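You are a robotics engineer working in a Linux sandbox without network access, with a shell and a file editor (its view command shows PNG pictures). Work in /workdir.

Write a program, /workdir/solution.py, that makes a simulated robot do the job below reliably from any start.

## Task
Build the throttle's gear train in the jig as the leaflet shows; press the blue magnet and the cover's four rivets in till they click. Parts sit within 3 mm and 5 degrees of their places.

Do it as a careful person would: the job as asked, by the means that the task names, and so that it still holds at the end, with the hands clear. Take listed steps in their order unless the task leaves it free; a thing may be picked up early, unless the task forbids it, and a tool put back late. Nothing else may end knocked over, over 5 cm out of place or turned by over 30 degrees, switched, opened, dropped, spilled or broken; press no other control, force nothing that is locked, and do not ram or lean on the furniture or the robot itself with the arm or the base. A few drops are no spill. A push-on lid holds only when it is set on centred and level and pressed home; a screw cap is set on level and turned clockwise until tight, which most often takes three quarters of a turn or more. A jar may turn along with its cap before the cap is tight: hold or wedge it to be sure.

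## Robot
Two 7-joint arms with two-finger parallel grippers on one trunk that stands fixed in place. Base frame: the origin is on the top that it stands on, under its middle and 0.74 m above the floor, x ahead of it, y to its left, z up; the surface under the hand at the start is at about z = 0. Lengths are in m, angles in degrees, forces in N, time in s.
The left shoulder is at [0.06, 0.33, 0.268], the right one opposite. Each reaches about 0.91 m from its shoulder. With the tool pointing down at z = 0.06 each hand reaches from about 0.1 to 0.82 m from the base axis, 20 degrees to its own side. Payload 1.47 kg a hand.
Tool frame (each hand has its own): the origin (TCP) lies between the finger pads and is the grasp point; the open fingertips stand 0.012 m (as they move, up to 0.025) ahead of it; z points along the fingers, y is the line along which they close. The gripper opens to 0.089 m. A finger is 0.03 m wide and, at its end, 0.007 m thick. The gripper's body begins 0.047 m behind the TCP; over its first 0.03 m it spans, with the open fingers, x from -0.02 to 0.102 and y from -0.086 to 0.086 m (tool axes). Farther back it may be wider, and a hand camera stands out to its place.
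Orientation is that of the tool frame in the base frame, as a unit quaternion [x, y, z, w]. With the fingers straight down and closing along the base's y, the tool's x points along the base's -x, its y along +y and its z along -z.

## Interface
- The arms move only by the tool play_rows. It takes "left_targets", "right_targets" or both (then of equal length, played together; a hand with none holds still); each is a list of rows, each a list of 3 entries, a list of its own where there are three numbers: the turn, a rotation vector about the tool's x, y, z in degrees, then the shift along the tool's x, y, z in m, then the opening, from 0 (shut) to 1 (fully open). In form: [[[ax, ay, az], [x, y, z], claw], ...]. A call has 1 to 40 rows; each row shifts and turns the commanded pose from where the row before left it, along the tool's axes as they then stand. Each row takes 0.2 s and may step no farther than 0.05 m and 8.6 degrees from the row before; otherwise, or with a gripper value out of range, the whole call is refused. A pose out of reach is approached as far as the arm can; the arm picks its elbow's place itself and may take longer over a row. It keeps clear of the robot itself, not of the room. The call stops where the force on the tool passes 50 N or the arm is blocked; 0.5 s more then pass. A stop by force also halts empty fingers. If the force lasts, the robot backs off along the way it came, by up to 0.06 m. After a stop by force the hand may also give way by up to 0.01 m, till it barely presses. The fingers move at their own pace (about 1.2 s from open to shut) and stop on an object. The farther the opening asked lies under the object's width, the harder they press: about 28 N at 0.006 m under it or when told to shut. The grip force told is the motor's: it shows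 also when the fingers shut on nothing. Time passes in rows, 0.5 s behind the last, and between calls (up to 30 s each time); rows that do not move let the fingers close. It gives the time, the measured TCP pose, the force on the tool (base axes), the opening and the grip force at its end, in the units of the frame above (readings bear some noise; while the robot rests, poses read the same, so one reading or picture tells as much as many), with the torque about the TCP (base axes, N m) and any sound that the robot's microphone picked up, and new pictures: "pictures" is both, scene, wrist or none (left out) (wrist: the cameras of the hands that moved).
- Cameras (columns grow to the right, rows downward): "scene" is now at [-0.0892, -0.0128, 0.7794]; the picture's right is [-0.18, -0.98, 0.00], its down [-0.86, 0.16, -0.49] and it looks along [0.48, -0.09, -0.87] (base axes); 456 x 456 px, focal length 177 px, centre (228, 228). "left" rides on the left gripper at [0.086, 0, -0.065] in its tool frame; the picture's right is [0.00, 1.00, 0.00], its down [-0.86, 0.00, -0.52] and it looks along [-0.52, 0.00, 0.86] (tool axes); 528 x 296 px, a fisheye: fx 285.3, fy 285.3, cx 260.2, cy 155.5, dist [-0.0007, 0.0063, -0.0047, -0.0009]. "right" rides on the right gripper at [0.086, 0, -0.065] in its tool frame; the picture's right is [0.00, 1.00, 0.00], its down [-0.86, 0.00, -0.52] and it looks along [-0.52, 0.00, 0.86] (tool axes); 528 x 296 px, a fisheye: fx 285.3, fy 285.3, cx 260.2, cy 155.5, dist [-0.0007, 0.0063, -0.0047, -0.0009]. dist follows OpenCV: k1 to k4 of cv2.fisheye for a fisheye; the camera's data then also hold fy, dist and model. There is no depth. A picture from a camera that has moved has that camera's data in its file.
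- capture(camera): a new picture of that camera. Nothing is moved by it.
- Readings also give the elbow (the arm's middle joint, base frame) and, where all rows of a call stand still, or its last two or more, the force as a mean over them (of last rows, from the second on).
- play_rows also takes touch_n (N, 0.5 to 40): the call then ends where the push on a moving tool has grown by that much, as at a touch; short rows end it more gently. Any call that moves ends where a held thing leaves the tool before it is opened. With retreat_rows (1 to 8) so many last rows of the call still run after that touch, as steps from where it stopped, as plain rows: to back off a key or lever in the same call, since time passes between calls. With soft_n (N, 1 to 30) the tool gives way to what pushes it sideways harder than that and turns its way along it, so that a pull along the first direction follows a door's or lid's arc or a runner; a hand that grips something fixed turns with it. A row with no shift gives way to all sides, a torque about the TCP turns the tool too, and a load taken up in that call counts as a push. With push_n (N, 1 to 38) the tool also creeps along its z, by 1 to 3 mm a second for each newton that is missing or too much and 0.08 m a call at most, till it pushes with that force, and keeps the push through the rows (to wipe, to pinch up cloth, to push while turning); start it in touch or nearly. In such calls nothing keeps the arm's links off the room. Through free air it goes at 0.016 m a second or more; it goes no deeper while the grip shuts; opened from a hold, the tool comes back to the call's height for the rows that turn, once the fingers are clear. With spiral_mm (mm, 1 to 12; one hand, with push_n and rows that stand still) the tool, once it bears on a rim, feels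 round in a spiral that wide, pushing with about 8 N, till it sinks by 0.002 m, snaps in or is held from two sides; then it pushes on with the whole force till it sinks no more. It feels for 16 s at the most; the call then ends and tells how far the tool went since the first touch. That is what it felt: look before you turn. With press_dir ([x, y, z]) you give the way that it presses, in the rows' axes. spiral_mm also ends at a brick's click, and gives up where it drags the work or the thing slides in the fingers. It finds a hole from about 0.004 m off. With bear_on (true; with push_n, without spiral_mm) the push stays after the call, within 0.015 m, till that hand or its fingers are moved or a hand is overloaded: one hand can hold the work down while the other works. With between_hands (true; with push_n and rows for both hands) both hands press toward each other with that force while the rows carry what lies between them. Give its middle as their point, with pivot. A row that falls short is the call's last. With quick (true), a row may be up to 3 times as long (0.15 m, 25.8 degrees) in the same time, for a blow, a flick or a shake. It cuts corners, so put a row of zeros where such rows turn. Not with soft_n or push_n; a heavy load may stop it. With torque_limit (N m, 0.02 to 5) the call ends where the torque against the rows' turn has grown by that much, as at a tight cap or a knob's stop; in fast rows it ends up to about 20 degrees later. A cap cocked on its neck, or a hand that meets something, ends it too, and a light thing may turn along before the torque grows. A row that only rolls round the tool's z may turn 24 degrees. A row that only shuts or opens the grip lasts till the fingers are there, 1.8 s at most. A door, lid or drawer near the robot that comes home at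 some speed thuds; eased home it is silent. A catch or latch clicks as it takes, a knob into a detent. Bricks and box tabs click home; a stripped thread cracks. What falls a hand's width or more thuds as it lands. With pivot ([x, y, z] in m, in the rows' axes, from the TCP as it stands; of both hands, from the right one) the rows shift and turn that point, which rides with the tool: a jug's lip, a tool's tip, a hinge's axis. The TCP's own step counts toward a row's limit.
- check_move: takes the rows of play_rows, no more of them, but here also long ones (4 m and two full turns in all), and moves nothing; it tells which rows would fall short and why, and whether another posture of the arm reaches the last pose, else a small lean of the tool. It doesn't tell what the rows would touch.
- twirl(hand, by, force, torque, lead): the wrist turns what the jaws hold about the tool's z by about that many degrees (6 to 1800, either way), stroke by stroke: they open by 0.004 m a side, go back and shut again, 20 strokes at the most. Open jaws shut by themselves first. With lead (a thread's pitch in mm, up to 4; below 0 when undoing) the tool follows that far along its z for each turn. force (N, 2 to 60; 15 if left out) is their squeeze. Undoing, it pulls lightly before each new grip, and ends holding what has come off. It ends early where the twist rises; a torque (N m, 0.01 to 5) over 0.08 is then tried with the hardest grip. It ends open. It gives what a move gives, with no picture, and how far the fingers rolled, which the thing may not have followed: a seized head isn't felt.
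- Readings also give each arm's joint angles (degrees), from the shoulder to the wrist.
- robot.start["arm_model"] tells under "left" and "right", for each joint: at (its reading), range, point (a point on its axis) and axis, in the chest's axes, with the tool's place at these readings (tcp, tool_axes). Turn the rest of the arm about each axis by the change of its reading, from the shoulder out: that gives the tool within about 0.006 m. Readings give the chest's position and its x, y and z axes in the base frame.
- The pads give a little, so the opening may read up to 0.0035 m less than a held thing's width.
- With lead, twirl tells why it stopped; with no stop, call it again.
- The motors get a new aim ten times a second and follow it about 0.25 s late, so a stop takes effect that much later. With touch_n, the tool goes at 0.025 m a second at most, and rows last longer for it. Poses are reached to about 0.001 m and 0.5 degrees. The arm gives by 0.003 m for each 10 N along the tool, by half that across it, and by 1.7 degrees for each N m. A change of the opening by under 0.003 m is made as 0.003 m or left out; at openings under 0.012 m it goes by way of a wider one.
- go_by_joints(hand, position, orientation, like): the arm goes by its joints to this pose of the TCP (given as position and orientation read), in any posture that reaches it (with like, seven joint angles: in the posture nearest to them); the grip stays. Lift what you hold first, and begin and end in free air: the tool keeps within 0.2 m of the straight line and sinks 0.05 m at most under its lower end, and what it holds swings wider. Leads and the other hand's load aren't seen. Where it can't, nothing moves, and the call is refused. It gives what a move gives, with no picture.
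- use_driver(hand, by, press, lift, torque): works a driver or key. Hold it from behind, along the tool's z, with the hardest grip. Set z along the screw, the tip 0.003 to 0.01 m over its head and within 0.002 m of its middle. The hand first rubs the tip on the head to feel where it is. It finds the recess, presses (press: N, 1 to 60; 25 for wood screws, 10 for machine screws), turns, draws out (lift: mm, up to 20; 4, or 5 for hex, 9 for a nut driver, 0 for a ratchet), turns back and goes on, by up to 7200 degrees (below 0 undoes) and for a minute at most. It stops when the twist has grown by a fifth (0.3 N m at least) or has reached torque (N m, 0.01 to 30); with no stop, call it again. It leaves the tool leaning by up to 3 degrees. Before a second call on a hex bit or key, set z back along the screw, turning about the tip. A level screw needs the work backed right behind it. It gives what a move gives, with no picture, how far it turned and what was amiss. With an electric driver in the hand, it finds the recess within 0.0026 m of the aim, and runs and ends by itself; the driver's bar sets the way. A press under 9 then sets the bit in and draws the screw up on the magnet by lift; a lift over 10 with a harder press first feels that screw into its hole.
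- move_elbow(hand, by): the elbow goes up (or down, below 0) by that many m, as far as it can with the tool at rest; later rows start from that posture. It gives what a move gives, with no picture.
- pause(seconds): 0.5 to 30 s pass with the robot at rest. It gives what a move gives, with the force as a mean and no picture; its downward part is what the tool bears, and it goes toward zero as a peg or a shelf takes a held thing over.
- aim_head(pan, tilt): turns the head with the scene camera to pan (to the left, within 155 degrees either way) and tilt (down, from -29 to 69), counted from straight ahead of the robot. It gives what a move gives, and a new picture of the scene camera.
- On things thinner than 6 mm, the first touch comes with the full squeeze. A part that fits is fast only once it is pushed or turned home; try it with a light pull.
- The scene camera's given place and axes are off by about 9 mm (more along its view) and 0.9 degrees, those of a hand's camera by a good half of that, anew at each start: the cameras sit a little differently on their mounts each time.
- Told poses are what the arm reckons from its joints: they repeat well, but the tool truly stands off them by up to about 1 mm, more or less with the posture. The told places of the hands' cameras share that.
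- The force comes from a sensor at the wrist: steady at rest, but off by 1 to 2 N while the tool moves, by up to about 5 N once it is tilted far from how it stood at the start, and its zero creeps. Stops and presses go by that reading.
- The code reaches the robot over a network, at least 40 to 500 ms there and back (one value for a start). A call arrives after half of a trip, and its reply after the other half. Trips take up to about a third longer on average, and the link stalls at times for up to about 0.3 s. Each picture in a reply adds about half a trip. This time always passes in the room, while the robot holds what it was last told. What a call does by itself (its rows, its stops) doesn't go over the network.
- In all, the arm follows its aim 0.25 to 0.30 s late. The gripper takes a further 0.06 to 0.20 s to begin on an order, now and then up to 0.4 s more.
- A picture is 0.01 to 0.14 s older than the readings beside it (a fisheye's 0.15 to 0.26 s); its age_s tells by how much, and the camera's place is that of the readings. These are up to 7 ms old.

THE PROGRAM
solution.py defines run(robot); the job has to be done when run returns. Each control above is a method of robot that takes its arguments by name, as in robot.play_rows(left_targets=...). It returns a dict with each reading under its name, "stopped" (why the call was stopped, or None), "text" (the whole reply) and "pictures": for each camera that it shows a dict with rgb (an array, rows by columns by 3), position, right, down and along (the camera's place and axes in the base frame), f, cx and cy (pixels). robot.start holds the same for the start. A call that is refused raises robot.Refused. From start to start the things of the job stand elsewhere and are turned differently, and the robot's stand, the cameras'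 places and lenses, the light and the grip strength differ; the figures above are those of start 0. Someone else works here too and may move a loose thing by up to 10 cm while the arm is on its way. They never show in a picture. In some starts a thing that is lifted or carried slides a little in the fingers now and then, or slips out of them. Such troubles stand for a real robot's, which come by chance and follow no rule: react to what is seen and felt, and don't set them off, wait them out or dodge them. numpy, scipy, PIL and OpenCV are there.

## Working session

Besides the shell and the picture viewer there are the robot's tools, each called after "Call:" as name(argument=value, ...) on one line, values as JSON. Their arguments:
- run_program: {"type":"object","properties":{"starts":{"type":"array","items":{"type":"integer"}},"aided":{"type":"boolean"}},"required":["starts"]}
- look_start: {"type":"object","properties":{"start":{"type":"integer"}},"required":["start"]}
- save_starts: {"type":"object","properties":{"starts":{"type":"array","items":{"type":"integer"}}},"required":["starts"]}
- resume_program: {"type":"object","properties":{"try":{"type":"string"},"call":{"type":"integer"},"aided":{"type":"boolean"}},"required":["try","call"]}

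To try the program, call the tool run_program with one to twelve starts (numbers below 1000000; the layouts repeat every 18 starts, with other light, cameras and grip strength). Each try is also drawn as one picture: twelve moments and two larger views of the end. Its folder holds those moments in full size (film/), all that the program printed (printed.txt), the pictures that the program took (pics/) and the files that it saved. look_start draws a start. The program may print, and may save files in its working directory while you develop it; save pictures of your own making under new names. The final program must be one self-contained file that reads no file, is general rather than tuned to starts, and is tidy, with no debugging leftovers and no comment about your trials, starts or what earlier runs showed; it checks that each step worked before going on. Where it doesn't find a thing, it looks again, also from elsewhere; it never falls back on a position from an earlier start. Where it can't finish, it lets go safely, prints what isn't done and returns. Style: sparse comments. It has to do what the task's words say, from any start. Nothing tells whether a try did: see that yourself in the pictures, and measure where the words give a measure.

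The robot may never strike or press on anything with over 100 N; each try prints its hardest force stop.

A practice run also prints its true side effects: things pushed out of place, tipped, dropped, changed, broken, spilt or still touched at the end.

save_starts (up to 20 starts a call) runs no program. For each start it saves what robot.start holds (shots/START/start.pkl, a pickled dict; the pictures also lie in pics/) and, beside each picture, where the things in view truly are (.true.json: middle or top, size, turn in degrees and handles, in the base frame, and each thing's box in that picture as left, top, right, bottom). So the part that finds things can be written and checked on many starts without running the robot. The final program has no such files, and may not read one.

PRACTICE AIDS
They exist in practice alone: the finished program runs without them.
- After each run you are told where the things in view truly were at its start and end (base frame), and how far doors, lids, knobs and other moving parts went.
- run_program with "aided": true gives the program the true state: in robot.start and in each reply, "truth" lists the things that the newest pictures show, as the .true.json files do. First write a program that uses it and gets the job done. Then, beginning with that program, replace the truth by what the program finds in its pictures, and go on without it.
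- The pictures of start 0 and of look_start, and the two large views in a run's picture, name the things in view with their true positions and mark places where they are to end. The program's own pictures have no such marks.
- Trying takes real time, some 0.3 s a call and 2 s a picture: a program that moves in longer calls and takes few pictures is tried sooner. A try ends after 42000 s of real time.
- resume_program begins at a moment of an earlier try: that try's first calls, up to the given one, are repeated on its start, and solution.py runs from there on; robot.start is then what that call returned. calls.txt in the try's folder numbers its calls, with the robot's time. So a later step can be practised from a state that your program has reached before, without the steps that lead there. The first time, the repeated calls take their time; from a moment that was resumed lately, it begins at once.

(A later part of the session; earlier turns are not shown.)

```bash
cd /workdir && ls && wc -l src/*.py
```

```text
__pycache__
base.py
build.sh
cam.py
dev.sh
devdrop.py
devlog.py
devone.py
devresume.py
devstate.py
devtruth.py
ed.py
ex1.py
ex2.py
ex3.py
ex4.py
ex5.py
ex6.py
ex7.py
ex8.py
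final.py
kin.py
lg.sh
mont.py
off.py
pics
runs
shots
sm.py
solution.py
src
start0
t1.py
t10.py
t11.py
t12.py
t13.py
t14.py
t15.py
t16.py
t17.py
t18.py
t19.py
t2.py
t20.py
t21.py
t22.py
t23.py
t24.py
t25.py
t26.py
t27.py
t28.py
t29.py
t3.py
t31.py
t32.py
t33.py
t34.py
t35.py
t36.py
t37.py
t38.py
t39.py
t4.py
t40.py
t41.py
t42.py
t43.py
t44.py
t45.py
t46.py
t47.py
t48.py
t49.py
t5.py
t50.py
t51.py
t52.py
t53.py
t54.py
t55.py
t56.py
t57.py
t58.py
t59.py
t6.py
t60.py
t61.py
t62.py
t7.py
t8.py
t9.py
tr.py
v
   457 src/a_core.py
   293 src/b_cell.py
   183 src/c_jig.py
   140 src/d_parts.py
   246 src/e_vision.py
   159 src/f_survey.py
   199 src/g_grips.py
   401 src/h_handling.py
   186 src/i_job.py
  2264 total
```

```bash
cd /workdir && cat src/a_core.py src/b_cell.py
```

```text
"""Assembles the throttle's gear train: motor, axle, spring, gear, magnet, idler, cover, rivets."""
from itertools import product

import cv2
import numpy as np
from scipy import ndimage as ndi
from scipy.optimize import least_squares
from scipy.sparse.csgraph import dijkstra
from scipy.spatial import cKDTree
from scipy.spatial.transform import Rotation as Rot

MM = 1e-3
UP = np.array([0.0, 0.0, 1.0])
HANDS = ('left', 'right')


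class Trouble(Exception):
    """A step did not work and may be tried again."""


class Refusal(Trouble):
    """The robot would not make a move."""


# ---------------------------------------------------------------- geometry

def mm(*v):
    return np.array(v, float) * MM


def unit(v):
    v = np.asarray(v, float)
    return v / (np.linalg.norm(v, axis=-1, keepdims=True) + 1e-12)


def norm(v):
    return float(np.linalg.norm(v))


def turn(axis, degrees):
    return Rot.from_rotvec(unit(axis) * np.radians(degrees)).as_matrix()


def angle(a, b):
    return float(np.degrees(np.arccos(np.clip(unit(a) @ unit(b), -1, 1))))


def heading(v):
    return float(np.degrees(np.arctan2(v[1], v[0])))


def swing(a, b):
    """The shortest rotation that takes direction a to direction b."""
    axis = np.cross(a, b)
    if norm(axis) < 1e-9:
        axis = np.cross(a, [0.6, 0.8, 0.0])
    return turn(axis, angle(a, b))


class Pose:
    def __init__(self, p=(0, 0, 0), R=np.eye(3)):
        self.p, self.R = np.array(p, float), np.array(R, float)

    def __matmul__(self, other):
        if isinstance(other, Pose):
            return Pose(self.p + self.R @ other.p, self.R @ other.R)
        return np.asarray(other, float) @ self.R.T + self.p

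    def inv(self):
        return Pose(-self.R.T @ self.p, self.R.T)

    def moved(self, shift):
        return Pose(self.p + shift, self.R)

    def turned(self, R, about):
        return Pose(about + R @ (self.p - about), R @ self.R)

    def angle_to(self, other):
        return float(np.degrees(Rot.from_matrix(self.R.T @ other.R).magnitude()))

    @property
    def axis(self):
        return self.R[:, 2]


def flat(x, y, yaw=0.0, z=0.0):
    return Pose([x, y, z], turn(UP, yaw))


def tool_axes(yaw, pitch=0.0, roll=0.0):
    """Fingers down at zero; with pitch they point away from the camera's side."""
    return turn(UP, yaw) @ turn([0, 1, 0], -pitch) @ turn([1, 0, 0], roll) @ np.diag([-1.0, 1.0, -1.0])


def ring(centre, radius, n=24):
    a = np.arange(n) * 2 * np.pi / n
    out = np.stack([np.cos(a), np.sin(a), 0 * a], -1)
    return np.asarray(centre) + radius * out, out


def prism(x, y, z0, z1, hx=0.0, hy=0.0, r=0.0, yaw=0.0):
    """An upright box of half sides hx, hy, grown sideways by r; all in mm."""
    return Pose(mm(x, y, (z0 + z1) / 2), turn(UP, yaw)), mm(hx, hy, (z1 - z0) / 2, r)


def placed(pose, prisms):
    return [(pose @ frame, size) for frame, size in prisms]


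def distance(prisms, points, radii=0.0, reach=0.05):
    """Signed distance of each ball to the nearest prism, exact up to reach."""
    shape = points.shape[:-1]
    pts = points.reshape(-1, 3)
    rad = np.broadcast_to(radii, shape).reshape(-1)
    best = np.full(len(pts), reach)
    for frame, size in prisms:
        off = pts - frame.p
        near = np.flatnonzero(np.einsum('ij,ij->i', off, off) < (norm(size[:3]) + size[3] + rad + reach) ** 2)
        if len(near):
            q = np.abs(off[near] @ frame.R) - size[:3]
            side = np.hypot(*np.maximum(q[:, :2], 0).T) + np.minimum(q[:, :2].max(1), 0) - size[3]
            d = np.hypot(np.maximum(side, 0), np.maximum(q[:, 2], 0)) + np.minimum(np.maximum(side, q[:, 2]), 0)
            best[near] = np.minimum(best[near], d - rad[near])
    return best.reshape(shape)


def hidden(prisms, eye, points, gap=1.5 * MM):
    """Tells for each point whether a prism stands between it and the eye."""
    out = np.zeros(len(points), bool)
    length = np.linalg.norm(eye - points, axis=1)
    for frame, size in prisms:
        o = (points - frame.p) @ frame.R
        d = unit(eye - points) @ frame.R
        d[np.abs(d) < 1e-9] = 1e-9
        half = size[:3] + [size[3], size[3], 0]
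        a, b = (-half - o) / d, (half - o) / d
        t0 = np.maximum(np.minimum(a, b).max(1), gap)
        t1 = np.minimum(np.maximum(a, b).min(1), length)
        hit = np.flatnonzero((t0 < t1) & ~out)
        if len(hit) and size[3] > 0:
            t = t0[hit, None] + (t1 - t0)[hit, None] * np.linspace(0, 1, 15)
            q = np.abs(o[hit, None, :2] + t[..., None] * d[hit, None, :2]) - size[:2]
            hit = hit[(np.linalg.norm(np.maximum(q, 0), axis=-1) < size[3]).any(1)]
        out[hit] = True
    return out


# ---------------------------------------------------------------- cameras

class View:
    """A picture; the error of the camera's mount is shared with the arm and refined there."""

    def __init__(self, picture, mount, tool=None, width=None):
        self.rgb = picture['rgb']
        self.focal = np.array([picture['f'], picture.get('fy', picture['f'])])
        self.centre = np.array([picture['cx'], picture['cy']])
        self.dist = picture.get('dist')
        axes = np.array([picture['right'], picture['down'], picture['along']]).T
        self.told = Pose(picture['position'], Rot.from_matrix(axes).as_matrix())
        self.mount, self.tool, self.width = mount, tool, width
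        self.shades = None
        self.size = np.array(self.rgb.shape[1::-1])
        self.grey = self.rgb.mean(2, dtype=np.float32)
        self.light = np.log(self.grey + 10)

    def pose(self, error=None):
        e = self.mount if error is None else error
        return self.told @ Pose(e[:3], Rot.from_rotvec(e[3:]).as_matrix())

    @property
    def eye(self):
        return self.told @ self.mount[:3]

    def _stretch(self, t):
        if self.dist is None:
            return np.tan(t) / t
        k, t2 = self.dist, t * t
        return 1 + t2 * (k[0] + t2 * (k[1] + t2 * (k[2] + t2 * k[3])))

    def project(self, points, error=None):
        q = self.pose(error).inv() @ points
        r = np.hypot(q[..., 0], q[..., 1]) + 1e-12
        t = np.arctan2(r, q[..., 2])
        return q[..., :2] * (t * self._stretch(np.minimum(t, 1.3)) / r)[..., None] * self.focal + self.centre

    def rays(self, uv):
        xy = (np.asarray(uv, float) - self.centre) / self.focal
        td = np.linalg.norm(xy, axis=-1, keepdims=True) + 1e-12
        t = td
        for _ in range(4):
            t = td / self._stretch(t)
        return np.concatenate([np.sin(t) * xy / td, np.cos(t)], -1) @ self.pose().R.T

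    def on_level(self, uv, z):
        d = self.rays(uv)
        return self.eye + d * (z - self.eye[2]) / np.minimum(d[..., 2:], -1e-3)

    def inside(self, uv, border=3):
        return ((uv > border) & (uv < self.size - 1 - border)).all(-1)

    def sample(self, image, points):
        uv = self.project(points).astype(np.float32)
        return cv2.remap(image, uv[..., 0], uv[..., 1], cv2.INTER_LINEAR)

    def edges(self, image, uv, normal, reach):
        """Where the image rises most steeply along each normal, and how steeply."""
        s = np.arange(-reach - 0.75, reach + 0.76, 0.25)
        q = (uv[:, None] + s[:, None] * normal[:, None])
        v = ndi.map_coordinates(ndi.spline_filter(image, output=np.float32), [q[..., 1], q[..., 0]],
                                prefilter=False, mode='nearest')
        g = v[:, 4:] - v[:, :-4]
        i, k = g[:, 1:-1].argmax(1) + 1, np.arange(len(uv))
        a, b, c = g[k, i - 1], g[k, i], g[k, i + 1]
        off = s[i + 2] + 0.25 * np.clip(0.5 * (a - c) / np.minimum(a - 2 * b + c, -1e-9), -1, 1)
        return uv + off[:, None] * normal, b * ((b >= a) & (b >= c) & self.inside(uv))

    def normals(self, points, along, outward):
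        uv = self.project(points)
        t = self.project(points + 1e-4 * along) - uv
        n = unit(np.stack([t[:, 1], -t[:, 0]], -1))
        return uv, n * np.sign(((self.project(points + 1e-4 * outward) - uv) * n).sum(1))[:, None]


def plane_grid(pose, half_x, half_y, step):
    x, y = np.meshgrid(np.arange(-half_x, half_x + step / 2, step),
                       np.arange(-half_y, half_y + step / 2, step), indexing='ij')
    return pose @ np.stack([x, y, 0 * x], -1)


# ---------------------------------------------------------------- the arm

FULL_OPEN = 0.0888
CAMERA = Pose([0.086, 0, -0.065], [[0, -0.857, -0.516], [1, 0, 0], [0, -0.516, 0.857]])


def tip_reach(width):
    """How far the fingertips stand ahead of the TCP at this opening."""
    return MM * float(np.interp(width / MM, [0, 8, 18, 27, 40, 53, 71, 89],
                                [24.4, 25.0, 25.2, 25.0, 24.2, 22.6, 18.5, 12.3]))


def finger_prisms(width):
    w, tip = width / MM / 2, tip_reach(width) / MM
    return [prism(0, s * (w + t / 2), tip - back, tip - front, 15, t / 2)
            for s in (-1, 1) for t, front, back in ((6.5, 0, 10), (12.5, 10, 37), (18, 37, 60))]


def hand_balls(width):
    """Balls (x, y, z, radius) that stand for the gripper, in the tool frame."""
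    w, tip = width / MM / 2, tip_reach(width) / MM
    knee = np.array([np.interp(2 * w, [0, 35, 89], v) for v in ([48, 62, 80], [-44, -49, -67])])
    balls = []
    for s in (-1, 1):
        for x in np.linspace(-13.5, 13.5, 9):
            balls += [(x, s * (w + y), tip - z, 1.5) for y in (1.5, 5) for z in (1.5, 5, 8.5)]
        for x in np.linspace(-12, 12, 5):
            balls += [(x, s * (w + y), tip - z, 3) for y in (3, 9.5) for z in (13, 19, 25, 31, 37)]
        root = np.array([w + 9, tip - 42])
        for f in np.linspace(0, 1, 6):
            y, z = root + f * (knee - root)
            balls += [(0, s * y, z, 8)] + [(x, s * ((w + 6) * (1 - f) + 18 * f), root[1] - f * 25, 7) for x in (-8, 8)]
        balls += [(0, s * (knee[0] + 50) / 2, (knee[1] - 85) / 2, 8)]
    for z, hx in ((-55, 13), (-68, 16), (-85, 20), (-105, 24), (-125, 27), (-145, 29)):
        balls += [(x, y, z, 11) for x in (-hx, 0, hx) for y in np.linspace(-45, 45, 7)]
    balls += [(x, y, z, 13) for x, z in ((84, -72), (97, -66), (103, -80), (90, -86)) for y in (-5, 5)]
    balls += [(x, 0, -120 + 0.66 * (x - 37), 11) for x in (45, 60, 75)]
    balls += [(x, y, -51, 6.5) for x in (-17, 17) for y in np.linspace(-48, 48, 13)]
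    balls += [(x, y, z, 7) for x in (-51, -43, -35) for y in (-12.5, -4, 4, 12.5) for z in (-84, -94, -104, -115)]
    balls += [(0, 0, z, 44) for z in (-175, -205, -235, -262)] + [(0, y, -165, 14) for y in (-50, 50)]
    return np.array(balls) * MM


class Chain:
    """Kinematics of one arm, for many postures at once."""

    def __init__(self, start, hand):
        model = start['arm_model'][hand]
        chest = Pose(start['chest position'], np.array(start['chest axes']).T)
        self.rest, self.limits = np.array(model['at']), np.array(model['range'])
        self.points, self.axes = chest @ model['point'], unit(np.array(model['axis']) @ chest.R.T)
        self.tool = chest @ Pose(model['tcp'], Rot.from_matrix(np.array(model['tool_axes']).T).as_matrix())
        self.cross = np.cross(np.eye(3), self.axes[:, None])
        self.shoulder = self.points[0]

    def forward(self, q):
        a = np.radians(np.atleast_2d(q) - self.rest)[..., None, None]
        steps = np.eye(3) + np.sin(a) * self.cross + (1 - np.cos(a)) * (self.cross @ self.cross)
        R, t = np.broadcast_to(np.eye(3), (len(a), 3, 3)), np.zeros((len(a), 3))
        points, axes = [], []
        for i in range(7):
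            points.append(R @ self.points[i] + t)
            axes.append(R @ self.axes[i])
            R = R @ steps[:, i]
            t = points[-1] - R @ self.points[i]
        return R @ self.tool.p + t, R @ self.tool.R, np.stack(points, 1), np.stack(axes, 1)

    def pose(self, q):
        p, R, _, _ = self.forward(q)
        return Pose(p[0], R[0])

    def solve(self, poses, seeds, rounds=30):
        """Joint angles for the poses, the third joint held near its seed, and their strain."""
        goal_p, goal_R = np.array([x.p for x in poses]), np.array([x.R for x in poses])
        q = np.array(seeds, float)
        third = q[:, 2].copy()
        for k in range(rounds):
            p, R, points, axes = self.forward(q)
            error = np.hstack([goal_p - p, 0.3 * Rot.from_matrix(goal_R @ R.transpose(0, 2, 1)).as_rotvec()])
            J = np.concatenate([np.cross(axes, p[:, None] - points), 0.3 * axes], 2)
            inverse = J @ np.linalg.inv(J.transpose(0, 2, 1) @ J + 1e-4 * np.eye(6))
            pull = np.zeros_like(q)
            if k < rounds - 6:
                pull[:, 2] = 0.6 * (third - q[:, 2])
            step = pull + (inverse @ (np.degrees(error) - (pull[:, None] @ J)[:, 0])[..., None])[..., 0]
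            q += step * np.minimum(1, 30 / (np.abs(step).max(1, keepdims=True) + 1e-9))
        q[:, 0::2] = (q[:, 0::2] + 180) % 360 - 180
        return q, np.where(np.linalg.norm(error, axis=1) < 3e-4, self.strain(q), np.inf)

    def strain(self, q):
        """Low for an easy posture with the elbow up, infinite at a joint's limit or with the wrist at the shoulder."""
        room = np.minimum(q - self.limits[:, 0], self.limits[:, 1] - q)
        tight = (np.maximum(0, 1 - room / [50, 30, 50, 15, 40, 30, 55]) ** 2).sum(1)
        cost = 3 * tight + (q[:, 2] / 70) ** 2 + (q[:, 4] / 130) ** 2 + np.maximum(0, 1 - q[:, 3] / 50) ** 2 * 6
        cost += 5 * np.maximum(0, 1 - np.abs(q[:, 5]) / 25) ** 2 + 0.6 * (q[:, 5] < 0)
        folded = q[:, 3] > 171.5 - 6 * np.abs(np.sin(np.radians(q[:, 4])))
        return np.where((room > [8, 6, 8, 3, 8, 6, 8]).all(1) & ~folded, cost, np.inf)

    def postures(self, poses):
        """For each pose a few postures and their strains."""
        options = [(0, 0, 50), (45, 0, 50), (-45, 0, 50), (0, 100, 60), (0, -100, 60), (0, 0, -40)]
        seeds = []
        for pose in poses:
            wrist = pose.p - 0.25 * pose.axis - self.shoulder
            first = heading(wrist) * np.sign(self.axes[0, 2])
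            seeds += [[first, 0, third, 130, fifth, sixth, 0] for third, fifth, sixth in options]
        seeds = np.array(seeds, float)
        goals = [pose for pose in poses for _ in options]
        _, R, _, axes = self.forward(seeds)
        want = np.array([g.R[:, 1] for g in goals])
        seeds[:, 6] = np.degrees(np.arctan2((np.cross(R[:, :, 1], want) * axes[:, 6]).sum(1),
                                            (R[:, :, 1] * want).sum(1)))
        q, cost = self.solve(goals, seeds)
        return q.reshape(len(poses), -1, 7), cost.reshape(len(poses), -1)

    def link_balls(self, q):
        """Centres of balls along upper arm, forearm and wrist, and their radii."""
        p, R, points, axes = self.forward(q)
        shoulder, elbow, wrist = points[:, 1], points[:, 3], points[:, 5]
        flange = p - 0.25 * R[:, :, 2]
        bend = wrist + axes[:, 4] * (((elbow - wrist) * axes[:, 4]).sum(1, keepdims=True) * 0.65)
        runs = [(shoulder, elbow, 5, 0.075), (elbow, bend, 3, 0.07), (bend, wrist, 5, 0.052), (wrist, flange, 3, 0.05)]
< truncated lines 352-461 >
...T_TOP, BOSS_TOP, SHAFT_TOP = 77, 99, 85, 114
AXLE_Y, MOTOR_Y = 36, 62
POSTS = [(-52.15, 0), (-43.15, MOTOR_Y), (43.15, MOTOR_Y), (52.15, 0)]
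JIG_HOLES = [(x, y, POST_TOP, 3.28) for x, y in POSTS] + [(0, AXLE_Y, BOSS_TOP, 3.2), (0, MOTOR_Y, FLOOR, 15.3)]


def egg(z0, z1, big, small):
    """The housing's outline: round at both ends and tapered between them."""
    slope = np.degrees(np.arcsin((big - small) / MOTOR_Y))
    half = MOTOR_Y / 2 * np.cos(np.radians(slope))
    return ([prism(0, 0, z0, z1, r=big), prism(0, MOTOR_Y, z0, z1, r=small)]
            + [prism(s * (big - small) / 2, MOTOR_Y / 2, z0, z1, 0, half, small, s * slope) for s in (-1, 1)])


def wall(z0, z1, big, small):
    """A thin wall along that outline."""
    corners = ([(big * np.cos(a), big * np.sin(a)) for a in np.radians(np.linspace(172, 368, 7))]
               + [(small * np.cos(a), MOTOR_Y + small * np.sin(a)) for a in np.radians(np.linspace(8, 172, 5))])
    pairs = zip(np.array(corners), np.roll(corners, -1, 0))
    return [prism(*(a + b) / 2, z0, z1, norm(b - a) / 2, 0, 1.4, heading(b - a)) for a, b in pairs]


JIG = (egg(68, FLOOR, 37, 28) + wall(FLOOR, 83, 31.5, 22.5)
       + [prism(x, y, 70, POST_TOP, r=6.5) for x, y in POSTS]
       + [prism(0, y, 70, FLOOR, abs(x), 0, 8.5) for x, y in POSTS[:2]]
       + [prism(0, 0, FLOOR, SHAFT_TOP, r=4.3), prism(0, 0, FLOOR, 87, r=11.3),
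          prism(0, AXLE_Y, FLOOR, BOSS_TOP, r=5.5), prism(0, MOTOR_Y, 12, 70, r=20),
          prism(0, 0, 12, 70, 52, 26), prism(54, 0, 12, 58, 7, 46)]
       + [prism(x, y, 12, 18, r=6) for x in (-55, 55) for y in (-47, 103)])
PLATE = [prism(0, 28, 0, 12, 65, 85)]
MAST = [prism(0, 0, 0, 60, r=52), prism(10, 0, 40, 106, 63, 27), prism(-30, 0, 0, 800, 45, 5, 18)]
SIGN_FRAME = [prism(585, 0, 270, 1200, 200, 1200)] + [prism(585, y, 0, 270, 200, 300) for y in (-870, 940)]
UNSEEN = [prism(420, 0, 0, 268, 180, 700), prism(100, 0, 0, 95, 300, 500)]


class Cell:
    """Both arms and what is known to stand around them."""

    def __init__(self, robot):
        self.readings = dict(robot.start)
        self.arms = {hand: Arm(robot, hand, self.readings) for hand in HANDS}
        self.jig = None
        self.fixtures = {}
        self.unseen = []
        self.parts = []
        self.views = []
        self.random = np.random.default_rng(0)

    def set_jig(self, jig):
        self.jig = jig
        self.fixtures.update(jig=placed(jig, JIG), plate=placed(jig, PLATE), sign=placed(jig, SIGN_FRAME))

    def other(self, arm):
        return self.arms['left' if arm.hand == 'right' else 'right']

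    @property
    def clicks(self):
        return sum(arm.clicks for arm in self.arms.values())

    def part(self, name):
        """A part of that kind that is still to be fitted, if possible one whose place is known."""
        loose = [part for part in self.parts if part.name == name and not part.fitted]
        return min(loose, key=lambda part: part.missing)

    def solids(self, without=()):
        out = MAST + [p for prisms in self.fixtures.values() for p in prisms]
        for part in self.parts:
            if part.pose is not None and part not in without:
                out = out + part.prisms()
        return out

    def supports(self):
        """What a fallen part may come to rest on, apart from the bench."""
        fitted = [solid for part in self.parts if part.fitted for solid in part.prisms()]
        return MAST + self.fixtures['jig'] + self.fixtures['plate'] + self.fixtures['racks'] + fitted

    def levels(self, spot):
        """The heights of the highest supports straight below the spot and close around it."""
        columns = ring(spot * [1, 1, 0], 0.008, 6)[0][:, None] + UP * MM * np.arange(0.5, spot[2] / MM + 12)[:, None]
        tops = (columns[..., 2] + 0.5 * MM) * (distance(self.supports(), columns) < 0)
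        return sorted(set(tops.max(1).round(3)))

    def obstacles(self, without=()):
        return self.solids(without) + self.unseen

    def bases(self, margin=0):
        return [prism(*arm.chain.shoulder[:2] / MM, 0, top, r=radius) for arm in self.arms.values()
                for top, radius in ((200, 64), (135, 64 + margin))]

    def hand_room(self, poses, width, without=()):
        """The gripper's least distance from the things around it, for each pose."""
        balls = hand_balls(width)
        points = np.array([pose @ balls[:, :3] for pose in poses])
        room = distance(self.obstacles(without) + self.bases(21), points, balls[:, 3], 0.02)
        return np.minimum(room, points[..., 2] - balls[:, 3]).min(1)

    def arm_room(self, arm, q, other_q=None):
        """The least distance of the arm's links from the things and of all of it from the robot."""
        links, radii = arm.chain.link_balls(q)
        room = np.minimum(distance(self.obstacles(), links, radii), links[..., 2] - radii).min(1)
        p, R, _, _ = arm.chain.forward(q)
        coarse = mm((0, 0, 0, 35), (0, 35, -60, 45), (0, -35, -60, 45), (0, 0, -120, 58), (90, 0, -78, 28),
                    (0, 0, -190, 45))
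        hand = p[:, None] + coarse[:, :3] @ R.transpose(0, 2, 1)
        mine, my_radii = np.concatenate([links, hand], 1), np.r_[radii, coarse[:, 3]]

        def gap(a, ra, b, rb):
            return (np.linalg.norm(a[:, :, None] - b[:, None], axis=-1) - ra[:, None] - rb).min((1, 2))

        other = self.other(arm)
        other_q = other.joints if other_q is None else other_q
        theirs = np.vstack([other.chain.link_balls(other_q)[0][0], other.chain.pose(other_q) @ coarse[:, :3],
                            other.chain.shoulder])
        room = np.minimum(room, gap(mine, my_radii, theirs[None], np.r_[my_radii, 0.095]) - 0.05)
        own = np.concatenate([np.broadcast_to(arm.chain.shoulder, (len(p), 1, 3)), links[:, :5]], 1)
        room = np.minimum(room, gap(mine[:, 12:], my_radii[12:], own, np.r_[0.095, radii[:5]]) + 0.01)
        room = np.minimum(room, gap(hand, coarse[:, 3], links[:, 6:11], radii[6:11]) + 0.01)
        room = np.minimum(room, distance(self.bases(24), hand[:, 1:], coarse[1:, 3]).min(1))
        return np.minimum(room, distance(self.bases(), links[:, 8:], radii[8:]).min(1) + 0.01)

    def tool_room(self, arm, poses):
        """The least distance of the gripper and what it holds from the things around, for each pose."""
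        room = self.hand_room(poses, arm.width)
        if arm.held:
            outline = arm.held.grasp @ arm.held.outline()
            points = np.array([pose @ outline for pose in poses])
            room = np.minimum(room, np.minimum(distance(self.solids(), points), points[..., 2]).min(1))
        return room

    def posture_room(self, arm, q):
        poses = [Pose(p, R) for p, R in zip(*arm.chain.forward(q)[:2])]
        return np.minimum(self.tool_room(arm, poses), self.arm_room(arm, q) + 0.01)

    def swing_free(self, arm, a, b):
        """Tells whether the arm keeps its distance; close to a tight end, most of the room there will do."""
        q = np.linspace(a, b, int(np.abs(b - a).max() / 3) + 3)
        p, R, _, _ = arm.chain.forward(q)
        links, tool = self.arm_room(arm, q) + 0.01, self.tool_room(arm, [Pose(*pose) for pose in zip(p, R)])
        link_ends, tool_ends = (np.minimum(0.8 * room - 0.5 * MM, room - 0.1 * MM)[[0, -1]] for room in (links, tool))
        away = np.maximum(0, np.linalg.norm(p[:, None] - p[[0, -1]], axis=-1) - 0.04)
        wanted = np.minimum(0.015, (tool_ends + 0.4 * away).min(1))
        return (tool > wanted).all() and links.min() > min(0.015, *link_ends)

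    def ladder(self, arm, q):
        """The posture and others with the hand ever higher over the same spot."""
        rungs, pose = [q], arm.chain.pose(q)
        for rise in (0.025, 0.055, 0.09, 0.14, 0.22):
            high, cost = arm.chain.solve([pose.moved(UP * rise)], rungs[-1:], 16)
            if np.isfinite(cost[0]) and np.abs(high[0] - rungs[-1]).max() < 40:
                rungs.append(high[0])
        return rungs

    def home(self, arm, near, outward=0.0, ahead=0.3):
        """A posture with the hand high in front of the shoulder."""
        side = np.sign(arm.chain.shoulder[1])
        spot = arm.chain.shoulder + turn(UP, side * outward) @ [ahead, 0, 0.08]
        q, cost = arm.chain.postures([Pose(spot, tool_axes(yaw)) for yaw in range(0, 360, 30)])
        q, cost = q[:, 0], cost[:, 0]
        return q[np.argmin(cost + np.abs(q[:, 6] - near[6]) / 90)]

    def scatter(self, arm, q, count=300):
        """Roomy postures around the given one."""
        near = q + self.random.normal(size=(count, 7)) * np.linspace(2, 25, count)[:, None]
        near = near[np.isfinite(arm.chain.strain(near))]
        near = near[self.posture_room(arm, near) > 0.015] if len(near) else near
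        return list(near[::len(near) // 14 + 1])

    def path(self, arm, nodes):
        """The shortest free way from the first of these postures to the last, or None."""
        rooms = self.posture_room(arm, np.array(nodes))
        nodes = np.array(nodes)[rooms >= min(0.004, rooms[0], rooms[-1])]
        cost, good = 40 + np.abs(nodes[:, None] - nodes).max(2), set()
        for _ in range(250):
            before = dijkstra(cost, indices=0, return_predecessors=True)[1]
            if before[-1] < 0:
                break
            way = [len(nodes) - 1]
            while way[0]:
                way.insert(0, before[way[0]])
            for a, b in zip(way, way[1:]):
                if (a, b) not in good and not self.swing_free(arm, nodes[a], nodes[b]):
                    cost[a, b] = cost[b, a] = np.inf
                    break
                good.add((a, b))
            else:
                return list(nodes[way[1:]])

    def route(self, arm, goal):
        """The postures to pass on the way to the goal: none, some high above, or some around both ends."""
        start = arm.joints
        if self.swing_free(arm, start, goal):
            return [goal]
        homes = [self.home(arm, near, *where) for near in (start, goal) for where in ((0, 0.3), (-35, 0.3), (0, 0.2))]
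        nodes = self.ladder(arm, start) + homes + arm.trail + self.ladder(arm, goal)[::-1]
        return (self.path(arm, nodes)
                or self.path(arm, nodes[:-1] + self.scatter(arm, start) + self.scatter(arm, goal) + [goal]))

    def travel(self, arm, goal):
        """Brings the arm to a posture; the other arm makes way."""
        self.park(self.other(arm))
        self.follow(arm, goal)

    def follow(self, arm, goal):
        stops = self.route(arm, goal)
        if stops is None:
            raise Trouble('no free way for the arm')
        arm.trail = arm.trail[-4:] + [arm.joints] + stops
        while stops:
            q = np.linspace(arm.joints, stops[0], 9)
            p = arm.chain.forward(q)[0]
            bow = np.linalg.norm(p - np.linspace(p[0], p[-1], 9), axis=1).max()
            if bow > 0.12 or p[:, 2].min() < min(p[0, 2], p[-1, 2]) - 0.03:
                stops.insert(0, q[4])
            elif np.abs(q[-1] - q[0]).max() > 0.3:
                arm.swing_to(stops.pop(0))
            else:
                stops.pop(0)

    def parking(self, arm):
        """A posture as far out to the arm's own side as the sign's frame allows."""
        if arm.parking is None:
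            for outward in (-30, -15, 0, 15, 30, 45, 60):
                q = self.home(arm, np.zeros(7), outward, 0.27)
                links, radii = arm.chain.link_balls(q)
                if arm.parking is not None and distance(self.fixtures['sign'], links, radii).min() < 0.025:
                    break
                arm.parking = q
        return arm.parking

    def park(self, arm):
        goal = self.parking(arm)
        if np.abs(arm.joints - goal).max() > 5:
            self.follow(arm, goal)

    def ranked(self, arm, poses, extra):
        """Safe postures for the poses, best first, as (cost, index of the pose, joint angles)."""
        q, cost = arm.chain.postures(poses)
        index, option = np.nonzero(np.isfinite(cost))
        if not len(index):
            return []
        q = q[index, option]
        room = self.arm_room(arm, q, self.parking(self.other(arm)))
        cost = (cost[index, option] + np.asarray(extra)[index] + np.maximum(0, 0.03 - room) * 60
                + np.abs(q - arm.joints).max(1) / 400 + (np.maximum(0, q[:, 0] - 35) / 35) ** 2)
        return [(cost[k], index[k], q[k]) for k in np.argsort(cost) if room[k] > 0.005]

    def sight(self, view_or_pose, points, width, without=()):
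        """Tells for each point whether the fingers and the known things leave it in sight."""
        if isinstance(view_or_pose, View):
            tool, eye = view_or_pose.tool, view_or_pose.eye
        else:
            tool, eye = view_or_pose, view_or_pose @ CAMERA.p
        fingers = [(frame, size + mm(2, 2, 2, 0)) for frame, size in finger_prisms(width)]
        return ~hidden(self.solids(without) + placed(tool, fingers), eye, points)

    def look(self, arm):
        self.views = self.views[-15:] + [arm.look()]
        return self.views[-1]

    def viewpoints(self, arm, target, stances, avoid, without):
        """Postures that centre the camera on the target; a stance is (distance, slant, cost)."""
        poses, extra = [], []
        for away, slant, cost in stances:
            for yaw in range(0, 360, 30):
                R = tool_axes(yaw, slant - 31)
                eye = target - R @ CAMERA.axis * away
                poses.append(Pose(eye - R @ CAMERA.p, R))
                extra.append(cost + sum(max(0, 1 - angle(eye - target, e - target) / 45) * 6 for e in avoid))
        keep = np.flatnonzero(self.hand_room(poses, arm.width) > 0.012)
        around = ring(target, 0.008, 6)[0]
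        parked = np.abs(arm.joints - self.parking(arm)).max() < 5
        extra = [extra[k] + 1.0 * parked + 8 * (~self.sight(poses[k], around, arm.width, without)).mean() for k in keep]
        ranked = self.ranked(arm, [poses[k] for k in keep], extra) if len(keep) else []
        return [(cost, arm, q) for cost, _, q in ranked[:3]]

    def look_at(self, target, away, slants=(0,), arms=None, avoid=(), without=()):
        """Takes a picture centred on the target, from another side than the given eyes."""
        plans = []
        for stances in ([(away, slant, 0.3 * k) for k, slant in enumerate(slants)],
                        [(away + more, slant, 1.5 + 20 * more) for more in (0, 0.07) for slant in (-45, -25, 10, 45)]):
            if min([plan[0] for plan in plans], default=np.inf) > 4:
                for arm in arms or self.arms.values():
                    plans += self.viewpoints(arm, target, stances, avoid, without)
        for _, arm, q in sorted(plans, key=lambda plan: plan[0]):
            try:
                self.travel(arm, q)
                return self.look(arm)
            except Trouble as trouble:
                print('looking:', trouble)
        raise Trouble('no place to look from')
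```

```bash
cd /workdir && sed -n 345,460p src/a_core.py; sed -n 1,8p src/b_cell.py
```

```text
    def link_balls(self, q):
        """Centres of balls along upper arm, forearm and wrist, and their radii."""
        p, R, points, axes = self.forward(q)
        shoulder, elbow, wrist = points[:, 1], points[:, 3], points[:, 5]
        flange = p - 0.25 * R[:, :, 2]
        bend = wrist + axes[:, 4] * (((elbow - wrist) * axes[:, 4]).sum(1, keepdims=True) * 0.65)
        runs = [(shoulder, elbow, 5, 0.075), (elbow, bend, 3, 0.07), (bend, wrist, 5, 0.052), (wrist, flange, 3, 0.05)]
        centres = [a + f * (b - a) for a, b, n, _ in runs for f in np.linspace(0, 1, n + 1)[1:]]
        centres += [wrist + s * 0.035 * axes[:, 5] for s in (-1, 1)]
        return np.stack(centres, 1), np.array([r for _, _, n, r in runs for _ in range(n)] + [0.05, 0.05])


class Arm:
    def __init__(self, robot, hand, readings):
        self.robot, self.hand, self.readings = robot, hand, readings
        self.chain = Chain(robot.start, hand)
        self.mount, self.offset = np.zeros(6), np.zeros(3)
        self.aim = self.pose
        self.opening = self.width
        self.held = self.parking = self.jig = None
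        self.clicks, self.trail = 0, []

    def read(self, name):
        return np.array(self.readings[f'{self.hand}_{name}'], float)

    @property
    def pose(self):
        return Pose(self.read('position') + self.offset, Rot.from_quat(self.read('orientation')).as_matrix())

    @property
    def joints(self):
        return self.read('joint angles')

    @property
    def width(self):
        return float(self.read('gripper_width'))

    @property
    def force(self):
        return self.read('contact_force')

    def call(self, control, **arguments):
        try:
            reply = getattr(self.robot, control)(**arguments)
        except self.robot.Refused as refusal:
            raise Refusal(f'a move was refused: {refusal}')
        self.readings.update(reply)
        self.clicks += any('snap' in line or 'click' in line for line in reply['text'].split('\n') if 'heard' in line)
        return reply

    def play(self, rows, **options):
        return self.call('play_rows', **{f'{self.hand}_targets': rows}, **options)

    def row(self, rotation=(0, 0, 0), shift=(0, 0, 0)):
        return [[float(v) for v in rotation], [float(v) for v in shift], min(1.0, self.opening / FULL_OPEN)]

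    def line(self, goal, step=0.03, **options):
        """Moves the tool straight to the goal."""
        start = self.aim
        rotation = Rot.from_matrix(start.R.T @ goal.R).as_rotvec()
        n = int(np.clip(np.ceil(max(norm(goal.p - start.p) / step, np.degrees(norm(rotation)) / 7)), 1, 40))
        rows = [self.row(np.degrees(rotation) / n,
                         (goal.p - start.p) / n @ start.R @ Rot.from_rotvec(rotation * i / n).as_matrix())
                for i in range(n)]
        reply = self.play(rows, **options)
        self.aim = self.pose if reply['stopped'] else goal
        return reply

    def settle(self, goal, within=0.6 * MM, tries=3):
        """Moves in free air till the measured pose is the goal."""
        if norm(goal.p - self.aim.p) > 2 * MM or goal.angle_to(self.aim) > 1:
            if self.line(goal)['stopped']:
                raise Trouble('the hand met something')
        for _ in range(tries):
            miss, askew = goal.p - self.pose.p, self.pose.angle_to(goal) > 0.6
            if norm(miss * [1, 1, 0.5]) < within and not askew:
                break
            R = goal.R @ self.pose.R.T @ self.aim.R if askew else self.aim.R
            if self.line(Pose(self.aim.p + miss * (1 if norm(miss) > 1.2 * MM else 0.7), R))['stopped']:
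                raise Trouble('the hand met something')
        if norm(goal.p - self.pose.p) > 2.5 * MM:
            raise Trouble('a pose is out of reach')
        if norm(self.aim.p - self.pose.p) > 1.5 * MM or self.aim.angle_to(self.pose) > 1:
            self.aim = self.pose

    def swing_to(self, q, halvings=2):
        goal = self.chain.pose(q)
        try:
            reply = self.call('go_by_joints', hand=self.hand, position=(goal.p - self.offset).tolist(),
                              orientation=Rot.from_matrix(goal.R).as_quat().tolist(), like=[float(v) for v in q])
        except Refusal:
            if not halvings:
                raise
            self.swing_to((self.joints + q) / 2, halvings - 1)
            return self.swing_to(q, halvings - 1)
        self.aim = self.pose if reply['stopped'] else goal
        if reply['stopped'] or norm(self.pose.p - goal.p) > 5 * MM:
            self.aim = self.pose
            raise Trouble((reply['stopped'] or 'the arm did not get there').split(';')[0])

    def grip(self, width):
        self.opening = width
        return self.play([self.row()])

    def look(self):
        picture = self.call('capture', camera=self.hand)['pictures'][self.hand]
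        return View(dict(picture, position=picture['position'] + self.offset), self.mount, self.pose, self.width)

    def correct(self, shift):
        """Takes account of the tool standing off its told place by that much."""
        self.offset += shift
        self.chain.points += shift
        self.chain.tool, self.aim = self.chain.tool.moved(shift), self.aim.moved(shift)
# ---------------------------------------------------------------- the things of the job

# The jig's frame lies on the bench under the throttle shaft; its y runs to the motor's pocket.
FLOOR, POST_TOP, BOSS_TOP, SHAFT_TOP = 77, 99, 85, 114
AXLE_Y, MOTOR_Y = 36, 62
POSTS = [(-52.15, 0), (-43.15, MOTOR_Y), (43.15, MOTOR_Y), (52.15, 0)]
JIG_HOLES = [(x, y, POST_TOP, 3.28) for x, y in POSTS] + [(0, AXLE_Y, BOSS_TOP, 3.2), (0, MOTOR_Y, FLOOR, 15.3)]
```

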